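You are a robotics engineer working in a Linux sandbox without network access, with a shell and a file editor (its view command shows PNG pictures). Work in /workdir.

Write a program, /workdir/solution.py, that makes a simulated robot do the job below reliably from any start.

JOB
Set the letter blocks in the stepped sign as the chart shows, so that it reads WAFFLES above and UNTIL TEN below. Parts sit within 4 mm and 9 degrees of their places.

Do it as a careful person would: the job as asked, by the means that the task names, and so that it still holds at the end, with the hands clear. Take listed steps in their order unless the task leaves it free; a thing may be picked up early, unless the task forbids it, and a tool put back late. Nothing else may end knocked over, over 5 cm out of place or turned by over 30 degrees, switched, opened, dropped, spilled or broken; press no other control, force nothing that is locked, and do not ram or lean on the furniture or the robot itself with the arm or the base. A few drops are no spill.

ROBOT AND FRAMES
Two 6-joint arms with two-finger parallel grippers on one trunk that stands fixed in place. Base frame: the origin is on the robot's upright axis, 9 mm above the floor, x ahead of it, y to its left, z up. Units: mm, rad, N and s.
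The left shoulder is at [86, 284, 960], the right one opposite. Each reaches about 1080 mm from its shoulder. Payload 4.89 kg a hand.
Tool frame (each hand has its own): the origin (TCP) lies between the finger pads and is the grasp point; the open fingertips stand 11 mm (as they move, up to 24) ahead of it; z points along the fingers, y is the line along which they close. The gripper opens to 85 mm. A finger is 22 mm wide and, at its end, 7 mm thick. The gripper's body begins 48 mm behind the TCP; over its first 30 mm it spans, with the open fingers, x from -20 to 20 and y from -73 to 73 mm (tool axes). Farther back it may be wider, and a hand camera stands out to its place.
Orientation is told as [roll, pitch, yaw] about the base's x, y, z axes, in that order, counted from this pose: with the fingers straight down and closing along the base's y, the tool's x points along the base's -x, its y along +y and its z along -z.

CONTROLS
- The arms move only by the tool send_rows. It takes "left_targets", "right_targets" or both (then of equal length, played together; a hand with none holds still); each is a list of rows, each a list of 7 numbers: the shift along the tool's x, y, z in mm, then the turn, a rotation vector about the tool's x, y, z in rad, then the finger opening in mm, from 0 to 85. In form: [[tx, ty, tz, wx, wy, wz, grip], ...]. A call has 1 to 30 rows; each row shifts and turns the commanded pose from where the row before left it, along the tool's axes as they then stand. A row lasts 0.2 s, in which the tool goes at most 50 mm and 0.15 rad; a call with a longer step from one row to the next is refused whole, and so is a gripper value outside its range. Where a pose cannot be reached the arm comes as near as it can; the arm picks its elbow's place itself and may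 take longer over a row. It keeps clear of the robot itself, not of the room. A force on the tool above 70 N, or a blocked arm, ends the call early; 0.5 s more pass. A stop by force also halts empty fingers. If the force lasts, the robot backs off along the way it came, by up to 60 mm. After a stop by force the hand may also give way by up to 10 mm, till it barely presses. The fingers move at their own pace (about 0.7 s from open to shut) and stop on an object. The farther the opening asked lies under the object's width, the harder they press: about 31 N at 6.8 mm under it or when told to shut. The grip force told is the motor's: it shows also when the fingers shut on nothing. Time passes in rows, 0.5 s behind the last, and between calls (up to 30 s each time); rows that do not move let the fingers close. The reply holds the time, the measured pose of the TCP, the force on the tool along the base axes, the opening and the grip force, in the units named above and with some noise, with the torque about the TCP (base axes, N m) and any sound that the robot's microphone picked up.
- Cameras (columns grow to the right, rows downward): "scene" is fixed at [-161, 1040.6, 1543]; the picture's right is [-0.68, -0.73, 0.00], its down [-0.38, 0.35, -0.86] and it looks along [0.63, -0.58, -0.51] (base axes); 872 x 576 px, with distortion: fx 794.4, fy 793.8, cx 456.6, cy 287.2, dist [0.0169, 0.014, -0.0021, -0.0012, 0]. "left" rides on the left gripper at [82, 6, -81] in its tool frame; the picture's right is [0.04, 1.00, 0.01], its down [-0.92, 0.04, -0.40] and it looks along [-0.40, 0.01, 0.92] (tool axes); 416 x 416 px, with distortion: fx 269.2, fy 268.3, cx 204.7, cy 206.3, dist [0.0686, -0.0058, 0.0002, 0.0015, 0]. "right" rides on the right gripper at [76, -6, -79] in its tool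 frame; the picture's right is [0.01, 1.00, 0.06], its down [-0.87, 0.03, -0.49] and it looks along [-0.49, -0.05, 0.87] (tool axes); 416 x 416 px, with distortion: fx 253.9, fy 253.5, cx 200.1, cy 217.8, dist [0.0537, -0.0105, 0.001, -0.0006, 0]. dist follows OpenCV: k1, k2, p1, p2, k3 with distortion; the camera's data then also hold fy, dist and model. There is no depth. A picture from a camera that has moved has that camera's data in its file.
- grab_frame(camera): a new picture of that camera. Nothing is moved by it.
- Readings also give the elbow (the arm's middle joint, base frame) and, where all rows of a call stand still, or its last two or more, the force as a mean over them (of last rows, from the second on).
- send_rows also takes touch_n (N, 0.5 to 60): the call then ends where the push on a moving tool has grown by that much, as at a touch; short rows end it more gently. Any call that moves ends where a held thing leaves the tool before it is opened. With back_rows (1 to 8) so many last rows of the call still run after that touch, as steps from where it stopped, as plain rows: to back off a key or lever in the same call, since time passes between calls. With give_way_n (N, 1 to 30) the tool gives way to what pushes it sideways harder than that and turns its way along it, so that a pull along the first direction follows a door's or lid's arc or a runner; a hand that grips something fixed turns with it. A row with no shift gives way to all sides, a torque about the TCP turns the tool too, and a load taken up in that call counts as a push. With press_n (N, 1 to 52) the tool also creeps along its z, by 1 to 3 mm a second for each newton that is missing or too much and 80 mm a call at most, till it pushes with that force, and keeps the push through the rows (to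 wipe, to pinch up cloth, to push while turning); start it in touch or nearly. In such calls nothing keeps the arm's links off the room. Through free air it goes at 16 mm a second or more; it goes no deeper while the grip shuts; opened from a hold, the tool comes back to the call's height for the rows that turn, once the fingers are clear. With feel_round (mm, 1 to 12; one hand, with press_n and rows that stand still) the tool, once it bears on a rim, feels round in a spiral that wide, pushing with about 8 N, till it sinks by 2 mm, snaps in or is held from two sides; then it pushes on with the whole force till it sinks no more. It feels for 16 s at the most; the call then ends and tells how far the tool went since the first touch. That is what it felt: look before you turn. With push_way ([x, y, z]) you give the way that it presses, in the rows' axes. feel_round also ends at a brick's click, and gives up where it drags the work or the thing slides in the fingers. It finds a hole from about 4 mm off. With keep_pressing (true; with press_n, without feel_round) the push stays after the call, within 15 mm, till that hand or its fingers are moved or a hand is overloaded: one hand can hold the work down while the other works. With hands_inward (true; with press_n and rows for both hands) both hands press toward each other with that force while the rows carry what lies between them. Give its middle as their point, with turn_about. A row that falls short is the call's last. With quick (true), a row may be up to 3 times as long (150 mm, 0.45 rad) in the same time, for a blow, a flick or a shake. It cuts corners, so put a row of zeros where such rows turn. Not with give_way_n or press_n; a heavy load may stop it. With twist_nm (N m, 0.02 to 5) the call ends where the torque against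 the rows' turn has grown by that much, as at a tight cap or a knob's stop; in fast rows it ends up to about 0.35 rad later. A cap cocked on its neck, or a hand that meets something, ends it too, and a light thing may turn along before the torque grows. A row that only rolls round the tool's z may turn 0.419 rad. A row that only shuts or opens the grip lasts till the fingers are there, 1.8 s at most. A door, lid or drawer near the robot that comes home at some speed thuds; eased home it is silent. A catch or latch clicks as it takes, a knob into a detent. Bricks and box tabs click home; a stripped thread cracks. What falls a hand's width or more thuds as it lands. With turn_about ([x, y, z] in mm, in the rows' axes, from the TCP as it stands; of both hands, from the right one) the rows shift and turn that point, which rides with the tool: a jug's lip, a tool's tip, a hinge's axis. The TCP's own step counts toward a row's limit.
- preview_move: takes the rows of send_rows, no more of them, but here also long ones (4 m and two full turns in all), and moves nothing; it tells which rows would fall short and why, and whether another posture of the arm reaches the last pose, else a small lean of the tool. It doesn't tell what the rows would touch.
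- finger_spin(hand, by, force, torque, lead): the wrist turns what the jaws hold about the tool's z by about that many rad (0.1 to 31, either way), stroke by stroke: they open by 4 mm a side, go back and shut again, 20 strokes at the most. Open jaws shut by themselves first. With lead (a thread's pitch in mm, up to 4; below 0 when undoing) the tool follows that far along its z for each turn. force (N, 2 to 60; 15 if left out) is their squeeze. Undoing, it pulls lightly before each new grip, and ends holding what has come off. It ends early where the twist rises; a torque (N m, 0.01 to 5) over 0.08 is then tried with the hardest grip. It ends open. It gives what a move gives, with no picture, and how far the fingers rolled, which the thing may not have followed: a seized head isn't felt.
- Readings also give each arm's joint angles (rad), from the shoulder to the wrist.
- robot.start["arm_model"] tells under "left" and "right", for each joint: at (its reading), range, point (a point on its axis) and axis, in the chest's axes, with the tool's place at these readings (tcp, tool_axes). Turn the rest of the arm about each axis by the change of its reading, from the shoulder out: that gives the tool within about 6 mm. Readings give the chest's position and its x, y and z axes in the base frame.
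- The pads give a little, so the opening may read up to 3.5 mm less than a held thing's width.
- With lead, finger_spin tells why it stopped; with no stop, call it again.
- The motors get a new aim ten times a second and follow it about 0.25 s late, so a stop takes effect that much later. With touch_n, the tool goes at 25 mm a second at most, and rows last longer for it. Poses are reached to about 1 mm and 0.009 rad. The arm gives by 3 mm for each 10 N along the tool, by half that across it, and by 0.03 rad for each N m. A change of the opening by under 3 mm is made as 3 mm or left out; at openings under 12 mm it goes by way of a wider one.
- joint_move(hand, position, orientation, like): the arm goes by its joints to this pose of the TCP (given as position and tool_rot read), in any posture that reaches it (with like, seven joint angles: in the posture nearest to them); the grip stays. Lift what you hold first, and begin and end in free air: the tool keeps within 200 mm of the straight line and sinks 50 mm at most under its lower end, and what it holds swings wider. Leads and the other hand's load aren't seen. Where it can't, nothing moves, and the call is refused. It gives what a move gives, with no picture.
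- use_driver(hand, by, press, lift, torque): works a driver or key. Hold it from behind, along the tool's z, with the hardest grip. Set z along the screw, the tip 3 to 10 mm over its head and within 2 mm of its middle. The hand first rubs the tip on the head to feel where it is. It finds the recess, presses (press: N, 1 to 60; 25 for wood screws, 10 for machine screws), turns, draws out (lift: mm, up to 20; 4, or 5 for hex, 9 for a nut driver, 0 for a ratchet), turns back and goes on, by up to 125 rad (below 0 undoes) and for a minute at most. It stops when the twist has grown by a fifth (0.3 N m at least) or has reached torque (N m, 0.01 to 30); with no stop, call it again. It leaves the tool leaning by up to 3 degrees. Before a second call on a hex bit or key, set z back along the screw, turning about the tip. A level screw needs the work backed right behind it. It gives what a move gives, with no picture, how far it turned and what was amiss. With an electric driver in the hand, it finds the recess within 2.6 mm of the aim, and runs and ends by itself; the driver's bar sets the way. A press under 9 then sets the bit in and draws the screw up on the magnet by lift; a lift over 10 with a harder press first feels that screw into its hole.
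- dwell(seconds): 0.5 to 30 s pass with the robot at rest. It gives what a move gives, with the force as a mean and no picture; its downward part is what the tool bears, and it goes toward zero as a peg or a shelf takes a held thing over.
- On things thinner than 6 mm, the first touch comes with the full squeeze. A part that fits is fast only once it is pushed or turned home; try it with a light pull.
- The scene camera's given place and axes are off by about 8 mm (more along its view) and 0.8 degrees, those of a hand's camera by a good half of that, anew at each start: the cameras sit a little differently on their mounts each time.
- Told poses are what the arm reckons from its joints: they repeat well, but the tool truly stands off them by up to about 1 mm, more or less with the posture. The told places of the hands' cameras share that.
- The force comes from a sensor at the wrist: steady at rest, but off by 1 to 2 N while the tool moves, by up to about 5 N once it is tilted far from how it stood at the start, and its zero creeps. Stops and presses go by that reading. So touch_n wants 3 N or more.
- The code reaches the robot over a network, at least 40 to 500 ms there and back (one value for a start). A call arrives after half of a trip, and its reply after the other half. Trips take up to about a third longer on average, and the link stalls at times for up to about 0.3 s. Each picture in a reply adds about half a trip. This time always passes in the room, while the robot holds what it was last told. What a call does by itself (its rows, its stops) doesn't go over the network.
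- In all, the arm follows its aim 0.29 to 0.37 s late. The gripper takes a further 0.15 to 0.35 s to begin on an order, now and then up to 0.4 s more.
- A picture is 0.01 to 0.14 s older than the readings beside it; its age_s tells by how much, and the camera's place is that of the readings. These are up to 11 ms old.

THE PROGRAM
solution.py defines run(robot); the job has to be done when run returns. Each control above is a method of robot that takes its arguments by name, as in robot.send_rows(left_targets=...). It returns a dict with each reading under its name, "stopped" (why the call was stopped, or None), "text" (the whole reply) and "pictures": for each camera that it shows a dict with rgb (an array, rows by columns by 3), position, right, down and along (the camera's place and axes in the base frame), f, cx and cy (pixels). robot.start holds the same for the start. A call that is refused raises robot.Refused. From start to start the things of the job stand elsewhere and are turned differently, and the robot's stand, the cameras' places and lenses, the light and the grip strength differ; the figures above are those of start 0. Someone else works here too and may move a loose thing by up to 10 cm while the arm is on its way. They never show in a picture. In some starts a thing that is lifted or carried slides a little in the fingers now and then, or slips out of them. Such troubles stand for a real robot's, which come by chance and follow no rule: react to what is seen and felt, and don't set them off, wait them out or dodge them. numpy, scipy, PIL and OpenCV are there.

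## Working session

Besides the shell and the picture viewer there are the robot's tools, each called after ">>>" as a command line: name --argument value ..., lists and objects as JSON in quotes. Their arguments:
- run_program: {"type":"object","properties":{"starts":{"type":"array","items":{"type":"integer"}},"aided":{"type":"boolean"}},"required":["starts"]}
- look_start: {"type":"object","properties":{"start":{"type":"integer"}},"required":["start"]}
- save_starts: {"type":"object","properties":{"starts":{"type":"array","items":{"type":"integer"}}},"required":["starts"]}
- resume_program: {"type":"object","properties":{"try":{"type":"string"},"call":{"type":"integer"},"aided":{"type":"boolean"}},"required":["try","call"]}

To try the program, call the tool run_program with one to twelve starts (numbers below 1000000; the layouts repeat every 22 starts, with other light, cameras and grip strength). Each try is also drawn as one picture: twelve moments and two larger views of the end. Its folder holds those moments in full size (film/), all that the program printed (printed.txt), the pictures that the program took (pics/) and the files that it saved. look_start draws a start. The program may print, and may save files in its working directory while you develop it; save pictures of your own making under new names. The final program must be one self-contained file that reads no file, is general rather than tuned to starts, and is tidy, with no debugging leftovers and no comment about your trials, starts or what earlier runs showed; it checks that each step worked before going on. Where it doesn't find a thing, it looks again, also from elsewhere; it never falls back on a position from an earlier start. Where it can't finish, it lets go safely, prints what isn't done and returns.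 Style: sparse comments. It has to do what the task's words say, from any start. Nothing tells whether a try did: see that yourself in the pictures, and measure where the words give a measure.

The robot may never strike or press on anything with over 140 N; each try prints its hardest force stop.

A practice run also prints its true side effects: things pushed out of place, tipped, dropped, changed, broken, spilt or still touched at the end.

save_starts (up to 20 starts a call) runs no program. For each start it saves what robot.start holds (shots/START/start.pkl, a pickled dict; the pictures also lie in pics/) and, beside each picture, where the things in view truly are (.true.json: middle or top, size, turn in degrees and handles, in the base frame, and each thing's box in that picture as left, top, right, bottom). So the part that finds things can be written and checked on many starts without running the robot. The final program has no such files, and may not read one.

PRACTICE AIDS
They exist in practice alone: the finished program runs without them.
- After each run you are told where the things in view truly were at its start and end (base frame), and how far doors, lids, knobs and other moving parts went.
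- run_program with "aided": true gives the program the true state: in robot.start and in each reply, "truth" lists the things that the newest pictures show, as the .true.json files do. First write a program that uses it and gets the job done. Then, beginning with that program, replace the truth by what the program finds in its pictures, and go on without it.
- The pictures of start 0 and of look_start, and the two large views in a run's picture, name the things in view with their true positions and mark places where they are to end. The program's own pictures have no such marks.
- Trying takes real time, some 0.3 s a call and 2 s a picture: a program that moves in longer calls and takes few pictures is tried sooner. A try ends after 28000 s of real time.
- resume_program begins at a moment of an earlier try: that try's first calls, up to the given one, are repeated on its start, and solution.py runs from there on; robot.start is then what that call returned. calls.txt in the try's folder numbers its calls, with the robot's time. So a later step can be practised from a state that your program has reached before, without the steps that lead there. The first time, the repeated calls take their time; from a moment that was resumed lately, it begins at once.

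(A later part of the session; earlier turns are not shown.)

```bash
cd /workdir && wc -l src/*.py && cat src/p1_base.py src/p2_view.py
```

```text
  246 src/p1_base.py
  193 src/p2_view.py
  109 src/p3_room.py
  147 src/p4_sign.py
  247 src/p5_blocks.py
  262 src/p6_arm.py
  247 src/p7_job.py
  193 src/p8_set.py
 1644 total
"""Sets letter blocks in a stepped sign so that it reads WAFFLES above and UNTIL TEN below.

Lengths are in mm, angles in rad and poses are 4x4 matrices in the base frame. The frame of a
block, of the sign and of the chart has x to the reader's right, y away from the reader and z up.
"""
import copy
import itertools
from collections import Counter, namedtuple

import cv2
import numpy as np
from scipy import ndimage
from scipy.optimize import least_squares
from scipy.spatial.transform import Rotation

LINES = ("UNTIL TEN", "WAFFLES")

# Proportions of the parts; their common scale is measured.
BLOCK = np.array([32.0, 12.0, 48.0])
PITCH = 38.0
POCKET = np.array([33.0, 13.3, 12.0])
ROW_Y = (-28.0, 28.0)
ROW_Z = (26.0, 62.0)
SIGN_PARTS = (((-180, -50, 0), (180, 50, 14)), ((-180, -44, 14), (180, -12, 26)),
              ((-180, 12, 14), (180, 50, 50)), ((-180, 12, 50), (180, 44, 62)))
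CHART = np.array([430.0, 155.0, 268.0])
GROOVE_HEIGHT, RACK_HEIGHT = 6.0, 14.0
USUAL_TABLE_HEIGHT = 740.0

X, Y, Z = np.eye(3)
FINGERS_DOWN = np.diag([-1.0, 1.0, -1.0])
CORNERS = np.array(list(itertools.product((-1.0, 1.0), repeat=3)))


class Trouble(Exception):
    """A step did not work; places tells where things may have changed."""

    def __init__(self, what, *places):
        super().__init__(what)
        self.places = list(places)


# ---------------------------------------------------------------- geometry

def turn(vector):
    return Rotation.from_rotvec(vector).as_matrix()


def pose(position=(0, 0, 0), axes=np.eye(3)):
    position, axes = np.asarray(position, float), np.asarray(axes, float)
    out = np.zeros(np.broadcast_shapes(position.shape[:-1], axes.shape[:-2]) + (4, 4))
    out[..., :3, :3], out[..., :3, 3], out[..., 3, 3] = axes, position, 1
    return out


def flat_pose(x, y, z, yaw):
    x, y, z, yaw = np.broadcast_arrays(x, y, z, yaw)
    return pose(np.stack([x, y, z], -1), turn(yaw[..., None] * Z))


def inverse(frame):
    return np.linalg.inv(frame)


def apply(frame, points):
    """Points (n, 3) of one frame or of a stack of frames, in the parent frame."""
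    return np.asarray(points) @ np.swapaxes(frame[..., :3, :3], -1, -2) + frame[..., None, :3, 3]


def shifted(frame, shift):
    return pose(frame[..., :3, 3] + shift, frame[..., :3, :3])


def nudged(frame, step):
    """The frame after steps (dx, dy, dyaw) on the table."""
    step = np.asarray(step, float)
    return pose(frame[:3, 3] + step * [1, 1, 0], turn(step * Z) @ frame[:3, :3])


def heading(vector):
    return np.arctan2(vector[..., 1], vector[..., 0])


def norm(vectors):
    return np.linalg.norm(vectors, axis=-1)


def unit(vectors):
    return vectors / np.maximum(norm(vectors), 1e-9)[..., None]


def difference(a, b):
    """Distance and angle between two poses."""
    return norm(a[:3, 3] - b[:3, 3]), Rotation.from_matrix(a[:3, :3].T @ b[:3, :3]).magnitude()


def grid(*axes):
    return np.stack(np.meshgrid(*axes, indexing="ij"), -1).reshape(-1, len(axes)).astype(float)


def ramp(value, zero, one):
    return np.clip((value - zero) / (one - zero), 0, 1)


def climb(score, start, steps, rounds):
    """Pattern search for the greatest score; score takes a stack of parameter rows."""
    best = np.array(start, float)
    pattern = grid(*[(0, -step, step) if step else (0,) for step in steps])
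    for _ in range(rounds):
        for _ in range(8):
            values = score(best + pattern)
            index = int(np.argmax(values))
            best = best + pattern[index]
            if index == 0:
                break
        pattern = pattern / 2
    return best, float(values[index])


class Box:
    def __init__(self, frame, half):
        self.frame, self.half = frame, np.asarray(half, float)

    @classmethod
    def between(cls, frame, low, high):
        low, high = np.asarray(low, float), np.asarray(high, float)
        return cls(frame @ pose((low + high) / 2), (high - low) / 2)

    def local(self, points):
        return (points - self.frame[:3, 3]) @ self.frame[:3, :3]

    def corners(self, grow=0.0):
        return apply(self.frame, CORNERS * (self.half + grow))

    def distance(self, points):
        beyond = np.abs(self.local(points)) - self.half
        return norm(np.maximum(beyond, 0)) + np.minimum(beyond.max(-1), 0)

    def hides(self, eye, points, grow=0.0):
        """Whether the box stands between the eye and each point."""
        start = self.local(eye)
        way = self.local(points) - start
        way = np.where(np.abs(way) < 1e-9, 1e-9, way)
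        a, b = (-self.half - grow - start) / way, (self.half + grow - start) / way
        enter, leave = np.minimum(a, b).max(-1), np.maximum(a, b).min(-1)
        return (enter < leave) & (enter < 1) & (leave > 0)


def hidden(boxes, eye, points, grow=0.0):
    out = np.zeros(np.broadcast_shapes(np.shape(eye), np.shape(points))[:-1], bool)
    for box in boxes:
        out |= box.hides(eye, points, grow)
    return out


def room(centres, radii, boxes, most=40.0):
    """The least distance from the boxes for each row of balls."""
    least = np.full(len(centres), most)
    low, high = (centres - radii[:, None]).min(1) - most, (centres + radii[:, None]).max(1) + most
    for box in boxes:
        corners = box.corners()
        near = ((low < corners.max(0)) & (high > corners.min(0))).all(1)
        least[near] = np.minimum(least[near], (box.distance(centres[near]) - radii).min(1))
    return least


# ---------------------------------------------------------------- the arm's shape

def fingertip(gap):
    """How far the fingertips stand ahead of the TCP at this opening."""
    return np.sqrt(57.5 ** 2 - (gap / 2 - 5.7) ** 2) - 33.0


def finger_balls(gap):
    """Balls (x, y, z, radius) in the tool frame that stand for both fingers."""
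    side, tip = gap / 2, fingertip(gap)
    balls = [(x, side + 3.6, tip - back, 3.6) for x in (-8, 0, 8) for back in (3, 9, 16, 24, 33)]
    balls += [(x, side + out, tip - back, radius) for x in (-3, 3)
              for out, back, radius in ((8, 20, 6), (11, 30, 7), (14, 40, 9), (24, 51, 9))]
    balls += [(x, side + 8, tip - 46, 8) for x in (-12, 12)]
    balls += [(x, side * 0.6 + 10, tip - 64, 10) for x in (-10, 10)]
    balls += [(0, side * 0.6 + 41, tip - 68, 12), (0, 62, -80, 14)]
    balls = np.array(balls, float)
    return np.vstack([balls, balls * [1, -1, 1, 1]])


class Kinematics:
    """Postures are (heading, shoulder, elbow, wrist pitch from level, wrist roll, spin)."""

    LEAST_ELBOW = 0.16
    MOST_SPIN = 2.95

    def __init__(self, model, chest):
        points, axes = np.array(model["point"]), np.array(model["axis"])
        across = axes[1]
        self.shoulder = points[0] + chest
        self.upper = norm(np.cross(points[3] - points[1], across))
        self.fore = norm(np.cross(points[4] - points[3], across))
        self.offset = (points[5] - points[0]) @ across
        self.wrist = norm(np.cross(points[6] - points[5], axes[6]))
        self.tool = abs((points[5] - model["tcp"]) @ axes[6])

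    def chain(self, postures):
        """Tool poses, the joints (elbow and three at the wrist) and the arm's sideways axis."""
        head, lift, elbow, pitch, roll, spin = np.moveaxis(np.asarray(postures)[..., None], -2, 0)
        out, across = np.cos(head) * X + np.sin(head) * Y, np.cos(head) * Y - np.sin(head) * X
        axes = turn(head * Z) @ turn(pitch * Y) @ turn(roll * X) @ turn(spin * Z) @ FINGERS_DOWN
        first = self.shoulder + self.upper * (np.sin(lift) * out + np.cos(lift) * Z)
        second = first + self.fore * (np.sin(lift + elbow) * out + np.cos(lift + elbow) * Z)
        third = second + self.offset * across
        fourth = third + self.wrist * (np.cos(pitch) * out - np.sin(pitch) * Z)
        return pose(fourth + self.tool * axes[..., 2], axes), (first, second, third, fourth), across

    def tool_pose(self, postures):
        return self.chain(postures)[0]

    def solve(self, tools):
        """Postures for tool poses, and whether each can be taken."""
        along = tools[..., :3, 2]
        centre = tools[..., :3, 3] - self.tool * along - self.shoulder
        head = heading(centre) - np.arcsin(np.clip(self.offset / norm(centre[..., :2]), -1, 1))
        rest = turn(-head[..., None] * Z) @ tools[..., :3, :3] @ FINGERS_DOWN
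        pitch = np.arctan2(rest[..., 0, 2], rest[..., 2, 2])
        roll = -np.arcsin(np.clip(rest[..., 1, 2], -1, 1))
        spin = np.arctan2(rest[..., 1, 0], rest[..., 1, 1])
        out = centre[..., 0] * np.cos(head) + centre[..., 1] * np.sin(head) - self.wrist * np.cos(pitch)
        up = centre[..., 2] + self.wrist * np.sin(pitch)
        cosine = (out ** 2 + up ** 2 - self.upper ** 2 - self.fore ** 2) / (2 * self.upper * self.fore)
        elbow = np.arccos(np.clip(cosine, -1, 1))
        lift = np.arctan2(out, up) - np.arctan2(self.fore * np.sin(elbow), self.upper + self.fore * np.cos(elbow))
        fine = ((elbow > self.LEAST_ELBOW) & (elbow < 2.6) & (np.abs(spin) < self.MOST_SPIN) & (lift > -0.6)
                & (np.abs(roll) < 1.1) & (pitch < 0.9) & (pitch > -1.3) & (out > 150))
        return np.stack([head, lift, elbow, pitch, roll, spin], -1), fine

    def link_balls(self, postures):
        """Centres (postures, n, 3) and radii of balls that stand for the arm's links."""
        tools, (elbow, second, third, fourth), across = self.chain(postures)
        inward, along = np.sign(self.offset) * across, tools[..., :3, 2]
        ahead = (fourth - third) / self.wrist
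        balls = [(elbow + (second - elbow) * share, 48) for share in np.linspace(0.15, 1, 8)]
        balls += [(elbow, 52), (elbow + 135 * inward, 68), (second - 15 * inward, 48), (second + 65 * inward, 44)]
        balls += [(third + step * ahead, 47) for step in (-20, 15, 50)]
        balls += [(fourth + step * along, 46) for step in (-20, 15, 50, 85)]
        return np.stack([centre for centre, _ in balls], -2), np.array([radius for _, radius in balls], float)


# ---------------------------------------------------------------- pictures

def chroma(rgb):
    """Redness, blueness, and a greenness that warm and cool light leave nearly alone."""
    logs = np.log(cv2.GaussianBlur(rgb.astype(np.float32), (0, 0), 0.7) + 8)
    red, blue = logs[..., 0] - logs[..., 1], logs[..., 2] - logs[..., 1]
    return np.dstack([red, blue, -0.72 * red - 0.28 * blue])


class Camera:
    """What is learnt about one camera: how it really sits, and how it shows colours."""

    def __init__(self):
        self.correction = np.zeros(6)
        self.table = self.white = self.rays = None

    @staticmethod
    def mount(correction):
        return pose(correction[:3], turn(correction[3:]))

    def learn_colours(self, views):
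        colours = np.concatenate([view.chroma[view.clear] for view in views])
        rgb = np.concatenate([view.rgb[view.clear] for view in views])
        lit = rgb[:, 1] > 40
        colours, rgb = colours[lit], rgb[lit]
        green = colours[:, 2] - 0.3 * colours[:, 0]
        self.table = np.median(colours[green > np.percentile(green, 93) - 0.06], 0)
        pale = (colours[:, 2] < self.table[2] - 0.05) & (colours[:, 0] - colours[:, 1] < 0.4) & (rgb.max(1) < 250)
        light = rgb[pale].min(1)
        self.white = np.median(colours[pale][light >= np.percentile(light, 90)], 0) if pale.any() else np.zeros(3)
        self.white[2] = min(self.white[2], self.table[2] - 0.07)


class View:
    """One picture, with maps of where it shows table, wood and pale things."""

    def __init__(self, picture, camera, tool, gap):
        self.camera, self.tool = camera, tool
        self.rgb = np.asarray(picture["rgb"])
        self.size = np.array(self.rgb.shape[1::-1])
        left, _, right = np.linalg.svd(np.array([picture[key] for key in ("right", "down", "along")], float).T)
        self.told = pose(picture["position"], left @ right)
        self.focal = np.array([picture["f"], picture.get("fy", picture["f"])])
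        self.centre = np.array([picture["cx"], picture["cy"]])
        self.dist = np.array(picture.get("dist", np.zeros(5)), float)
        self.frame = self.told @ camera.mount(camera.correction)
        self.chroma = chroma(self.rgb)
        self.clear = ~self.finger_mask(gap)
        if camera.table is None:
            camera.learn_colours([self])
        self.refresh()

    def finger_mask(self, gap):
        mask = np.zeros(self.rgb.shape[:2], np.uint8)
        spare = 1.0 if self.camera.correction.any() else 7.0
        balls = finger_balls(gap)
        shell = unit(np.vstack([CORNERS, np.eye(3), -np.eye(3)]))
        for ball in balls[balls[:, 2] > -45]:
            self.paint(mask, apply(self.tool, ball[:3] + shell * (ball[3] + spare)))
        self.paint(mask, Box.between(self.tool, (-20, -73, -78), (20, 73, -48)).corners(spare + 2))
        return ndimage.binary_closing(np.pad(mask, 6, "edge"), iterations=5)[6:-6, 6:-6]

    def refresh(self):
        """Takes over what has been learnt about the camera."""
        camera = self.camera
        self.frame = self.told @ camera.mount(camera.correction)
        contrast = camera.table[2] - camera.white[2]
        red, blue, green = np.moveaxis((self.chroma - camera.white.astype(np.float32)) / np.float32(contrast), -1, 0)
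        self.green = ramp(green, 0.35, 0.65) * ramp(red, 0.5, 0.2) * ramp(blue, 0.6, 0.2)
        self.light = self.rgb.astype(np.float32).mean(2)
        table = (self.green > 0.9) & self.clear
        self.level = float(np.median(self.light[table])) if table.any() else 80.0
        self.wood = ramp(red, 0.9, 1.4)
        self.bright_wood = self.wood * ramp(self.rgb[..., 0] / np.float32(self.level), 0.7, 1.1)
        blue_light = self.rgb[..., 2] / np.float32(self.level * np.exp(camera.white[1]))
        unlettered = cv2.morphologyEx(blue_light, cv2.MORPH_CLOSE, np.ones((7, 7))) + 0.01
        self.brown = (1 - self.green) * ramp(green + 0.5 * np.log(unlettered), -0.3, -0.7)
        pale = (1 - self.green - self.brown) * ramp(unlettered, 0.2, 0.8)
        self.pale = cv2.morphologyEx(pale, cv2.MORPH_OPEN, np.ones((3, 3)))

    @property
    def eye(self):
        return self.frame[:3, 3]

    def pixels(self, local):
        """Pixels of points given in the camera's own frame."""
        depth = np.maximum(local[..., 2], 1.0)
        x, y = np.clip(local[..., 0] / depth, -9, 9), np.clip(local[..., 1] / depth, -9, 9)
        k1, k2, p1, p2, k3 = self.dist
        r = np.minimum(x * x + y * y, 2.0)
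        gain = 1 + r * (k1 + r * (k2 + r * k3))
        return np.stack([x * gain + 2 * p1 * x * y + p2 * (r + 2 * x * x),
                         y * gain + 2 * p2 * x * y + p1 * (r + 2 * y * y)], -1) * self.focal + self.centre

    def project(self, points, frame=None):
        frame = self.frame if frame is None else frame
        return self.pixels((points - frame[:3, 3]) @ frame[:3, :3])

    def shows(self, pixels, border=2):
        """Whether pixels lie in the picture and off the fingers."""
        inside = ((pixels >= border) & (pixels <= self.size - 1 - border)).all(-1)
        index = np.clip(np.rint(pixels), 0, self.size - 1).astype(int)
        return inside & self.clear[index[..., 1], index[..., 0]]

    def ground(self, height):
        """The point at this height that each pixel looks at."""
        if self.camera.rays is None:
            pixels = grid(*map(np.arange, self.size)).reshape(*self.size, 2).swapaxes(0, 1)
            flat = cv2.undistortPoints(((pixels - self.centre) / self.focal).reshape(-1, 1, 2), np.eye(3), self.dist)
            self.camera.rays = np.dstack([flat.reshape(pixels.shape), np.ones(pixels.shape[:2])])
        rays = self.camera.rays @ self.frame[:3, :3].T
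        return self.eye + rays * (height - self.eye[2]) / np.minimum(rays[..., 2:], -1e-3)

    def paint(self, image, points, value=1):
        """Fills the outline of a convex thing."""
        outline = cv2.convexHull(np.rint(self.project(points) * 8).astype(np.int32))
        cv2.fillConvexPoly(image, outline, value, shift=3)

    def at(self, image, points):
        """A map's values at points in space, and whether each point is in view."""
        pixels = self.project(points)
        return sample(image, pixels), self.shows(pixels)


def sample(image, pixels):
    flat = pixels.reshape(-1, 2).astype(np.float32)
    padded = np.zeros((len(flat) // 1024 + 1, 1024, 2), np.float32)
    padded.reshape(-1, 2)[:len(flat)] = flat
    values = cv2.remap(np.asarray(image, np.float32), padded, None, cv2.INTER_LINEAR)
    return values.reshape((-1,) + image.shape[2:])[:len(flat)].reshape(pixels.shape[:-1] + image.shape[2:])


class Edges:
    """Points on a thing's edges, matched to the edges in one picture.

    Where falling is set, the picture has to get darker to the left of the edge's way, seen from above.
    """

    def __init__(self, view, frame, points, ways, reach, falling=None, blockers=(), image=None):
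        world = apply(frame, points)
        pixels = view.project(world)
        tangents = unit(view.project(world + ways @ frame[:3, :3].T) - pixels)
        normals = tangents[:, ::-1] * [1, -1]
        usable = view.shows(pixels, reach + 3) & ~hidden(blockers, view.eye, world, 1.0)
        offsets = np.arange(-reach - 1, reach + 1.01, 0.5)
        strip = (pixels[:, None, None] + offsets[:, None, None] * normals[:, None, None]
                 + np.array([-1.2, 0, 1.2])[:, None] * tangents[:, None, None])
        profile = sample(view.rgb if image is None else image, strip).mean(2)
        change = profile[:, 2:] - profile[:, :-2]
        strength = norm(change) + 2 * np.abs(change @ [-0.72, 1, -0.28])
        if falling is not None:
            strength *= ~falling[:, None] | (change.sum(-1) < 0)
        before, here, after = strength[:, :-2], strength[:, 1:-1], strength[:, 2:]
        offsets = offsets[2:-2]
        peaks = here * ((here > before) & (here >= after))
        pick = np.arange(len(points)), np.argmax(np.sqrt(peaks) * np.exp(-0.7 * (offsets / reach) ** 2), 1)
        bend = np.minimum(before - 2 * here + after, -1e-6)[pick]
        shift = offsets[pick[1]] + np.clip(0.25 * (before - after)[pick] / bend, -0.25, 0.25)
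        weights = ramp(peaks[pick] / (profile.mean((1, 2)) + 30), 0.06, 0.25)
        keep = usable & (weights > 0)
        self.view, self.sought = view, int(usable.sum())
        self.points, self.normals, self.weights = points[keep], normals[keep], weights[keep]
        self.found = (pixels + shift[:, None] * normals)[keep]

    def misfit(self, frame, camera_frame=None):
        pixels = self.view.project(apply(frame, self.points), camera_frame)
        return ((pixels - self.found) * self.normals).sum(1)

    def residuals(self, frame, camera_frame=None, width=0.6):
        """Misfits in units of their spread, with outliers damped."""
        misfit = self.misfit(frame, camera_frame)
        return np.sign(misfit) * np.sqrt(self.weights * np.log1p((misfit / width) ** 2))

    def support(self, frame):
        return float(np.sum(np.abs(self.misfit(frame)) < 1.0)) / max(self.sought, 1)


def along_edges(segments, spacing, trim):
    """Points along line segments, clear of their ends, and the segments' ways."""
    points, ways = [np.zeros((0, 3))], [np.zeros((0, 3))]
    for start, end in np.asarray(segments, float):
        length = norm(end - start)
        steps = np.linspace(trim, length - trim, max(2, int(length / spacing)))
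        points.append(start + steps[:, None] * unit(end - start))
        ways.append(np.tile(unit(end - start), (len(steps), 1)))
    return np.vstack(points), np.vstack(ways)


def rectangle(centre, half):
    corners = np.asarray(centre) + np.array([(-1, -1, 0), (1, -1, 0), (1, 1, 0), (-1, 1, 0)]) * [*half, 0]
    return list(zip(corners, np.roll(corners, -1, 0)))
```

```bash
cd /workdir && cat src/p6_arm.py
```

```text
# ---------------------------------------------------------------- moving an arm

OPEN, SHUT = 85.0, 0.0


class Arm:
    FINGER_SPARE, HAND_SPARE, LINK_SPARE = 1.0, 6.0, 12.0

    def __init__(self, robot, name):
        self.robot, self.name = robot, name
        self.shape = Kinematics(robot.start["arm_model"][name], np.array(robot.start["chest position"]))
        self.camera = Camera()
        self.note(robot.start)
        self.grip = OPEN
        self.view = self.look()
        self.window = ndimage.binary_erosion(self.view.clear, iterations=25)
        self.told_mount = inverse(self.tool) @ self.view.told
        lens, along = self.told_mount[:3, 3], self.told_mount[:3, 2]
        self.hand_balls = np.array(
            [(0, y, -68, 22) for y in (-25, 0, 25)] + [(0, y, -92, 26) for y in (-22, 22)]
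            + [(0, 0, z, 41) for z in (-112, -135)] + [(-44, y, z, 19) for y in (-10, 10) for z in (-104, -124)]
            + [(*(lens - 14 * along), 24), (*(lens * 0.7 - 50 * Z), 16)], float)

    @property
    def mount(self):
        return self.told_mount @ self.camera.mount(self.camera.correction)

    @property
    def posture(self):
        return self.shape.solve(self.tool)[0]

    @property
    def holds(self):
        return self.grip == SHUT and self.gap > 5

    def note(self, reply):
        axes = Rotation.from_euler("xyz", reply[self.name + "_tool_rot"]).as_matrix() @ FINGERS_DOWN
        self.tool = pose(reply[self.name + "_position"], axes)
        self.gap = float(reply[self.name + "_finger_gap"])
        self.force = np.array(reply[self.name + "_contact_force"], float)

    def look(self):
        picture = self.robot.grab_frame(camera=self.name)["pictures"][self.name]
        return View(picture, self.camera, self.tool, self.gap)

    def balls(self, postures, gap, load=None):
        """Centres and radii, with room to spare, of balls for the hand with its load and for the links."""
        groups = [finger_balls(gap) + [0, 0, 0, self.FINGER_SPARE], self.hand_balls + [0, 0, 0, self.HAND_SPARE]]
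        hand = np.vstack(groups if load is None else groups + [load])
        links, radii = self.shape.link_balls(postures)
        return (apply(self.shape.tool_pose(postures), hand[:, :3]), hand[:, 3]), (links, radii + self.LINK_SPARE)

    def clearance(self, postures, boxes, gap, load=None):
        """The room that the hand and the links have in each posture."""
        return np.array([room(*balls, boxes) for balls in self.balls(postures, gap, load)])

    def outline(self, posture):
        """Boxes round the arm in a posture, for the other arm to keep off."""
        axes = turn(posture[0] * Z)
        return [Box.between(pose(axes=axes), (centres @ axes - radii[:, None]).min(0) - 10,
                            (centres @ axes + radii[:, None]).max(0) + 10) for centres, radii in self.balls(posture, OPEN)]

    def send(self, tools, grip=None, **options):
        """Sends one row for each pose and tells why the arm stopped, if it did."""
        self.grip = self.grip if grip is None else float(np.clip(grip, SHUT, OPEN))
        steps = inverse(np.array([self.tool, *tools[:-1]])) @ np.array(tools)
        rows = np.column_stack([steps[:, :3, 3], Rotation.from_matrix(steps[:, :3, :3]).as_rotvec(),
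                                np.full(len(steps), self.grip)]).tolist()
        for first in range(0, len(rows), 30):
            try:
                reply = self.robot.send_rows(**{self.name + "_targets": rows[first:first + 30]}, **options)
            except self.robot.Refused as refusal:
                raise Trouble(f"a move was refused: {refusal}") from None
            self.note(reply)
            if reply["stopped"]:
                return reply["stopped"]
        return None

    def line(self, goal, step=25.0, start=None):
        start = self.tool if start is None else start
        swing = Rotation.from_matrix(start[:3, :3].T @ goal[:3, :3]).as_rotvec()
        shift = goal[:3, 3] - start[:3, 3]
        count = int(max(norm(shift) / step, norm(swing) / 0.13)) + 1
        shares = np.arange(1, count + 1)[:, None] / count
        return list(pose(start[:3, 3] + shares * shift, start[:3, :3] @ turn(shares * swing)))

    def follow(self, tools, grip=None):
        stopped = self.send(tools, grip)
        distance, angle = difference(self.tool, tools[-1])
        if not stopped and (distance > 3 or angle > 0.03):
            self.send([self.tool] * 3)
            distance, angle = difference(self.tool, tools[-1])
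        if stopped or distance > 8 or angle > 0.08:
            raise Trouble(f"the {self.name} hand did not arrive ({stopped or 'it fell short'})")

    def slide(self, goal, step=25.0, grip=None):
        self.follow(self.line(goal, step), grip)

        self.send([self.tool] * 2, opening)

    def route(self, goal, boxes, gap, load=None):
        """Tool poses along a clear way to a posture, or None."""
        start = self.posture
        ends = self.clearance(np.array([start, goal]), boxes, gap, load)
        rises = [np.array([0, -up - back / 2, back, 0, 0, 0]) for back in (0, 0.5, 1.0) for up in (0, 0.05, 0.1, 0.18, 0.3)]
        pairs = sorted(itertools.product(rises, repeat=2), key=lambda pair: -pair[0][1] - pair[1][1])
        for first, second in pairs:
            corners = [start, start + first, goal + second, goal]
            postures = np.vstack([start[None]] + [self.leg(a, b) for a, b in zip(corners, corners[1:]) if (a != b).any()])
            tools = self.shape.tool_pose(postures)
            if (postures[:, 1] < min(-0.6, start[1])).any() or (postures[:, 2] > 2.7).any():
                continue
            travel = np.concatenate([[0], np.cumsum(norm(np.diff(tools[:, :3, 3], axis=0)))])
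            wanted = np.minimum(ends[0, 0] + 0.15 * travel, ends[0, 1] + 0.15 * (travel[-1] - travel))
            hand, links = self.clearance(postures, boxes, gap, load)
            if (hand >= np.minimum(20, wanted) - 2).all() and links.min() >= min(0, ends[1].min()) - 3:
                return list(tools[2::2]) + [tools[-1]]
        return None

    def leg(self, start, end):
        """Postures from one to another, two for each row, with a halt at the end."""
        shares = np.linspace(0, 1, 13)
        tools = self.shape.tool_pose(start + shares[:, None] * (end - start))
        steps = inverse(tools[:-1]) @ tools[1:]
        effort = np.maximum(norm(steps[:, :3, 3]) / 42, Rotation.from_matrix(steps[:, :3, :3]).magnitude() / 0.135)
        effort = np.concatenate([[0], np.cumsum(np.maximum(effort, np.abs(end - start)[:3].max() / 12 / 0.14))])
        shares = np.interp(np.linspace(0, effort[-1], 2 * int(effort[-1] + 1) + 1), effort, shares)
        return start + np.concatenate([shares[1:], [1, 1]])[:, None] * (end - start)

    def viewpoints(self, target, distances, slants):
        """Camera poses that show a point and that the arm can take, with their postures."""
        rows = grid(np.arange(16) * np.pi / 8, np.radians(slants), np.arange(10) * np.pi / 5, (0, 0.35), distances)
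        axes = turn(rows[:, :1] * Z) @ turn(rows[:, 1:2] * Y) @ turn(rows[:, 2:3] * Z) @ FINGERS_DOWN
        cameras = pose(target - rows[:, 4:] * axes[:, :, 2], axes @ turn(rows[:, 3:4] * X))
        tools = cameras @ inverse(self.mount)
        postures, fine = self.shape.solve(tools)
        fine &= (tools[:, 2, 2] < -0.5) & (postures[:, 2] > 0.3) & (postures[:, 3] < 0.5) & (np.abs(postures[:, 4]) < 0.8)
        return cameras[fine], postures[fine]

    def would_show(self, cameras, points):
        """Whether each point would be well inside the picture from each camera pose, with the fingers open."""
        local = apply(inverse(cameras), points)
        return (local[..., 2] > 50) & (sample(self.window, self.view.pixels(local)) > 0.5)


# ---------------------------------------------------------------- planning how to move a block

LIFT = 65.0
Move = namedtuple("Move", "cost block arm grip width opening twist goal final")


def lifted(tools):
    return shifted(tools, LIFT * Z)


def backed_off(tools):
    along = tools[..., :3, 2]
    return shifted(tools, -LIFT * along + 40 * (1 + along[..., 2:]) * Z)


class Planner:
    """Finds a chain of moves that brings a block to a goal, by way of free places on the table if need be."""

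    PLAY = 11.0
    RESTS = pose(axes=turn(np.pi / 2 * np.array([0 * X, Y, -Y, X, -X, 2 * Y])))

    def __init__(self, block, boxes, spots, spot_costs):
        self.block, self.boxes, self.spots, self.spot_costs = block, boxes, spots, spot_costs
        self.size = size = block.size
        grips, axis = [], np.eye(3)
        for (closing, entry), side, tilt in itertools.product(
                itertools.permutations(range(3), 2), (1, -1), np.radians(np.arange(-60, 61, 7.5))):
            along = turn(tilt * axis[closing]) @ axis[entry] * -side
            across = np.cross(axis[closing], along)
            tip = side * size / 2 * axis[entry] + along * (20 - 7 * abs(tilt))
            beyond = tip * np.sign(along) + 11 * np.abs(across) - (size / 2 - 2.5)
            tip -= np.sign(along) * np.maximum(beyond, 0) * (np.abs(along) > 0.45)
            from_top = entry == 2 and side == 1
            grips += [(pose(tip - fingertip(size[closing]) * along, np.column_stack([flip * across, flip * axis[closing], along])),
                       size[closing], (0.6, 0.0, 1.0)[closing] + 0.4 * (not from_top)) for flip in (1, -1)]
        self.grips, self.widths, self.grip_costs = map(np.array, zip(*grips))

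    def opening(self, width, twist):
        return min(OPEN, width + self.PLAY + self.size[0] * abs(np.sin(twist)))

    @staticmethod
    def strain(arm, tools, boxes, opening):
        """How awkward it is to take hold or let go in each tool pose; endless where it can't be done."""
        costs = np.arccos(np.clip(-tools[:, 2, 2], -1, 1))
        for poses in (tools, lifted(tools), backed_off(tools), shifted(tools, 25 * Z), shifted(tools, -25 * tools[:, :3, 2])):
            postures, fine = arm.shape.solve(poses)
            costs[~fine] = np.inf
            fine = np.isfinite(costs)
            if fine.any():
                hand, links = arm.clearance(postures[fine], boxes, opening)
                costs[fine] += np.where(np.minimum(hand, links) > 0, 0.1, np.inf) * (
                    0.01 + 2 * ramp(hand, 8, 0) + 2 * ramp(links, 40, 0) + ramp(postures[fine, 2], 0.5, 0.16)
                    + ramp(np.abs(postures[fine, 5]), 2.6, 2.95))
        return costs

    def costs(self, arm, frames, wanted=True, twist=0.0):
        """The strain of each wanted grip on a block in each pose."""
        tools = frames[:, None] @ self.grips
        costs = np.full(tools.shape[:2], np.inf)
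        for width in self.size:
            chosen = wanted & (self.widths == width) & (tools[..., 2, 2] < -0.45) & (np.abs(tools[..., 2, 1]) < 0.75)
            if chosen.any():
                costs[chosen] = self.strain(arm, tools[chosen], self.boxes[arm], self.opening(width, twist))
        return costs

    def places(self, count, rests):
        """Block poses on the first free spots, and what speaks against each."""
        rows = grid(range(len(self.spots[:count])), np.arange(12) * np.pi / 6, range(rests))
        numbers, rests = rows[:, 0].astype(int), self.RESTS[rows[:, 2].astype(int)]
        frames = flat_pose(*self.spots[numbers].T, rows[:, 1]) @ rests
        return shifted(frames, np.abs(rests[:, 2, :3]) @ self.size[:, None] / 2 * Z), self.spot_costs[numbers]

    def to_pocket(self, seat):
        ends = {arm: self.costs(arm, seat[None], self.grip_costs == 0) for arm in self.boxes}
        best = min(end.min() for end in ends.values())
        return self.first_move(seat[None], {arm: np.where(end < best + 0.45, 2 * end, np.inf) for arm, end in ends.items()}, True)

    def to_places(self, goals, costs):
        return self.first_move(goals, {arm: self.costs(arm, goals) + costs[:, None] for arm in self.boxes}, False)

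    def to_view(self):
        """Toward a place where the block stands upright and faces the robot."""
        goals, costs = self.places(12, 1)
        return self.to_places(goals, costs + goals[:, 0, 3] / 200 - goals[:, 0, 1])

    def first_move(self, goals, ends, exact):
        """The first move of the shortest chain; ends holds each arm's strain for each goal and grip.

        Fingers that come askew turn a standing block as they shut. That extends the reach but is not exact.
        """
        block = self.block
        free_standing = abs(block.frame[2, 2]) > 0.99 and block.centre[2] - self.spots[0, 2] < self.size[2] / 2 + 3
        twists = (0.0, 0.25, -0.25, 0.5, -0.5) if free_standing else (0.0,)
        picks = {arm: np.vstack([self.costs(arm, nudged(block.frame, twist * Z)[None], (self.grip_costs == 0) | (twist == 0), twist)
                                 + self.grip_costs + 8 * abs(twist) for twist in twists]) for arm in self.boxes}
        tables = {}
        for stage, (count, rests) in enumerate([(24, 1), (9, 6), (9, 6), (9, 6), (0, 0)]):
            moves = []
            for arm, end in ends.items():
                totals = picks[arm][:1 if exact and stage == 0 else None] + end.min(0)
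                twist, grip = np.unravel_index(np.argmin(totals), totals.shape)
                width = self.widths[grip]
                moves.append(Move(totals.min(), block, arm, self.grips[grip], width, self.opening(width, twists[twist]),
                                  twists[twist], goals[np.argmin(end[:, grip])], stage == 0))
            move = min(moves, key=lambda move: move.cost)
            if np.isfinite(move.cost):
                return move
            if not count or not all(np.isfinite(list(costs.values())).any() for costs in (picks, ends)):
                return None
            goals, costs = self.places(count, rests)
            if rests not in tables:
                tables[rests] = {arm: self.costs(arm, goals) for arm in self.boxes}
            onward = np.min([(table + self.grip_costs + ends[arm].min(0)).min(1) for arm, table in tables[rests].items()], 0)
            ends = {arm: table + (onward + costs + 3)[:, None] for arm, table in tables[rests].items()}
```

```bash
cd /workdir && cat src/p7_job.py
```

```text
# ---------------------------------------------------------------- looking over the table

class Scene:
    """What is known of the things on the table, and the looking that finds it out."""

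    def __init__(self, robot):
        self.arms = [Arm(robot, "left"), Arm(robot, "right")]
        self.views = [arm.view for arm in self.arms]
        self.table = self.chart = self.sign = None
        self.racks, self.loose, self.seated = [], [], {}
        self.parked = set()

    @property
    def blocks(self):
        return self.loose + list(self.seated.values())

    def other(self, arm):
        return self.arms[arm is self.arms[0]]

    def rest_posture(self, arm):
        return np.array([self.table.yaw + (0.25 if arm.name == "left" else 0.0), -0.4, 2.0, 0, 0, 0])

    def things(self, without=None):
        return self.chart.boxes() + self.sign.boxes() + [block.box for block in self.blocks if block is not without]

    def furniture(self, arm):
        other = self.other(arm)
        return (self.table.boxes() + [Box(box.frame, box.half + (12, 4, 4)) for box in self.chart.boxes()]
                + other.outline(self.rest_posture(other)))

    def low_zone(self):
        return Box(self.table.frame, (*self.table.half, BLOCK[2] + 4))

    def off_limits(self, arm):
        return self.furniture(arm) + [self.low_zone()] + (self.things() if self.sign else [])

    def travel(self, arm, posture, grip=None, load=None):
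        other, gap = self.other(arm), max(arm.gap, grip or 0)
        boxes = self.off_limits(arm) + other.outline(other.posture)
        if arm.clearance(arm.posture[None], [self.low_zone()], gap, load)[0] < 0:
            arm.send(arm.line(lifted(arm.tool)))
        tools = arm.route(posture, boxes, gap, load)
        if tools is None:
            raise Trouble(f"there is no clear way for the {arm.name} arm")
        self.parked.discard(arm)
        arm.follow(tools, grip)

    def park(self, arm):
        if arm not in self.parked:
            self.travel(arm, self.rest_posture(arm))
            self.parked.add(arm)

    def reach(self, arm, tool, grip=None, load=None):
        self.park(self.other(arm))
        self.travel(arm, arm.shape.solve(tool)[0], grip, load)

    def take(self, arm):
        self.views.append(arm.look())
        return self.views[-1]

    def look_at(self, target, worth, distances, slants, arms=None):
        """Takes the most worthwhile picture of a point; worth rates camera poses, 0 being useless."""
        options = []
        for arm in arms or self.arms:
            cameras, postures = arm.viewpoints(target, distances, slants)
            if len(cameras):
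                effort = np.abs(postures - arm.posture).max(1) + 3 * (self.other(arm) not in self.parked)
                values = worth(arm, cameras) / (1 + 0.05 * effort)
                best = np.argsort(-values)[:600]
                hand, links = arm.clearance(postures[best], self.off_limits(arm), OPEN)
                best = best[(values[best] > 0) & (hand > 20) & (links > 15)]
                options += [(values[index], arm, postures[index]) for index in best[:2]]
        for _, arm, posture in sorted(options, key=lambda option: -option[0]):
            try:
                self.reach(arm, arm.shape.tool_pose(posture), OPEN)
                return self.take(arm)
            except Trouble as trouble:
                print("While looking:", trouble)
        return None

    def look_round(self, rise, yaws):
        """Pans both cameras over the table, with the wrists near where they stand."""
        for arm in self.arms:
            wrist = arm.tool[:3, 3] - arm.shape.tool * arm.tool[:3, 2]
            wrist[2] = arm.shape.shoulder[2] + rise
            for yaw in yaws:
                axes = turn(yaw * Z) @ turn(-0.35 * Y) @ FINGERS_DOWN
                goal = pose(wrist + arm.shape.tool * axes[:, 2], axes)
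                arm.follow(arm.line(goal, 40) + [goal])
                self.take(arm)
            self.relearn(arm)

    def relearn(self, arm):
        views = [view for view in self.views if view.camera is arm.camera]
        arm.camera.learn_colours(views)
        for view in views:
            view.refresh()

    def find_furniture(self):
        self.look_round(370, (-0.45, 0.65))
        self.table = Table(self.views, USUAL_TABLE_HEIGHT)
        self.chart = Chart(self.views, self.table)
        self.sign = Sign.find(self.views, self.table, self.chart.boxes())

    def view_sign(self, earlier=(), arms=None, distances=(190, 240, 300, 380, 460)):
        """Takes a sharp picture of the pockets that differs from the earlier ones."""
        mouths, step = self.sign.mouths(), self.sign.boxes()[2:]

        def worth(arm, cameras):
            eyes = cameras[:, None, :3, 3]
            shown = arm.would_show(cameras, mouths) & ~hidden(step, eyes, mouths, -0.2)
            value = (shown * unit(eyes - mouths)[..., 2] ** 2 / norm(eyes - mouths)).sum(1)
            for view in earlier:
                swing = Rotation.from_matrix(view.frame[:3, :3].T @ cameras[:, :3, :3]).magnitude()
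                value *= (0.05 + swing.clip(0, 1.6)) * (0.3 + ramp(norm(eyes[:, 0] - view.eye), 0, 150))
            return value

        return self.look_at(mouths.mean(0), worth, distances, (5, 15, 25, 35, 45), arms)

    def calibrate(self):
        """Measures the sign, the table's height and the cameras' seats from several views of the sign."""
        states, counts = [], []
        for arm in sorted(self.arms, key=lambda arm: norm(arm.shape.shoulder - self.sign.state[:3])):
            views, count = [], 0
            while count < 4 and len(views) < 7:
                located = count or any(counts)
                view = self.view_sign(views, [arm]) if located else self.view_sign(views, [arm], (300, 380))
                if view is None:
                    break
                views.append(view)
                if not located:
                    self.sign = Sign.find(views, self.table, self.chart.boxes()) or self.sign
                count = self.sign.calibrate(views)
            self.relearn(arm)
            states.append(self.sign.state)
            counts.append(count)
        if max(counts) < 3:
            raise Trouble("the sign was not found")
        self.sign.state = np.average(states, 0, np.power(counts, 3))
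        self.table = Table(self.views, self.sign.state[2])
        self.chart = Chart(self.views, self.table)

    def cover(self, spots):
        """Takes pictures till each spot has been seen to be bare, or seen well from two places."""
        blockers, spots = self.chart.boxes() + self.sign.boxes(), spots + 8 * Z

        def sharp(eyes):
            rays = eyes - spots
            return (norm(rays) < 450) & (unit(rays)[..., 2] > 0.72) & ~hidden(blockers, eyes, spots)

        for _ in range(14):
            for view in self.views:
                spots = spots[np.prod(view.at(cv2.erode(view.green, np.ones((7, 7))), spots), 0) < 0.5]
            count, first_eye = np.zeros(len(spots)), np.full(spots.shape, 1e4)
            for view in self.views:
                seen = view.shows(view.project(spots), 12) & sharp(view.eye) & (norm(first_eye - view.eye) > 80)
                first_eye[seen & (count == 0)] = view.eye
                count += seen
            spots, first_eye, need = spots[count < 2], first_eye[count < 2], 2 - count[count < 2]
            if need.sum() < 3:
                return
            near = norm(spots[:, None] - spots) < 170
            group = near[np.argmax(near @ need)]

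            def worth(arm, cameras):
                eyes = cameras[:, None, :3, 3]
                return (arm.would_show(cameras, spots) & sharp(eyes) & (norm(first_eye - eyes) > 85)) @ need - 1

            if not self.look_at(np.average(spots, 0, need * group), worth, (260, 340), (5, 20, 35)):
                spots = spots[~group]

    def read_blocks(self, blocks):
        """Takes pictures of the blocks' faces till their letters are plain or can't be seen any better."""
        looks = Counter()
        while True:
            for block, view in itertools.product(blocks, self.views):
                block.read(view, self.things(block))
            unread = [block for block in blocks if not block.letter and looks[block] < 4]
            if not unread:
                return
            faces = [(block, way) for block in unread for way in (0, 2)
                     if block.odds[way:way + 2].max() > block.odds.max() - 4 and norm(block.centre - unread[0].centre) < 300]

            def worth(arm, cameras):
                gains = np.array([arm.would_show(cameras, block.box.corners()).all(1) * ramp(
                    block.legibility(way, cameras[:, :3, 3], self.things(block)) - 0.6 * block.sharpness[way], 0.15, 0.7)
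                    for block, way in faces])
                return gains.sum(0) * np.sqrt(gains[[block is unread[0] for block, _ in faces]].sum(0))

            looks[unread[0]] += 1 if self.look_at(unread[0].centre, worth, (170, 230, 300), (10, 25, 40, 55)) else 4

    def evidence(self, views):
        return Evidence(views, self.table, self.chart, self.sign, self.racks)

    def spots(self, step, places=(), radius=150):
        """Spots of the table within reach, near some places if any are given."""
        spots = self.table.spots(step, 15)
        keep = np.min([norm((spots - arm.shape.shoulder)[:, :2]) for arm in self.arms], 0) < 1130
        keep &= (self.chart.boxes()[1].distance(spots) > 0.6 * step) & (self.sign.boxes()[0].distance(spots) > 0.6 * step)
        if len(places):
            keep &= np.min([norm((spots - place)[:, :2]) for place in places], 0) < radius
        return spots[keep]

    def survey(self, places=()):
        """Finds and reads the blocks, near some places if any are given."""
        self.cover(self.spots(20, places))
        if not len(places):
            self.racks = find_racks(self.views, self.table, self.chart.boxes() + self.sign.boxes())
        for _ in range(2):
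            evidence = self.evidence(self.views)
            self.loose = [block for block in self.loose if not evidence.denies(block)]
            self.loose += evidence.find(self.spots(5, places), self.blocks)
            count = len(self.views)
            self.read_blocks(self.loose)
            if count == len(self.views):
                break

    def survey_afresh(self, places=()):
        self.views = []
        self.survey(places)

    def track_sign(self, view, blockers=(), state=None):
        """Takes over the sign's pose from a view, if the view bears it out."""
        blockers = [*blockers, *(block.box for block in self.blocks)]
        state, edges = self.sign.fitted(view, blockers, (2, 2, 1.5, 0.01), (5, 3, 2), state)
        found = edges.sought > 15 and edges.support(scaled(state)) > 0.5
        if found:
            self.set_sign(state)
        return found

    def set_sign(self, state):
        self.sign.state = state
        for index, block in self.seated.items():
            block.frame = self.sign.seat(index)

    def find_sign_again(self):
        self.views = []
        for _ in range(4):
            view = self.view_sign(self.views, None, (300, 380, 460))
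            found = view and Sign.find(self.views, self.table, self.chart.boxes(), self.sign.scale)
            if found:
                self.set_sign(found.state)
                if self.track_sign(view):
                    return
        raise Trouble("the sign was not found")
```

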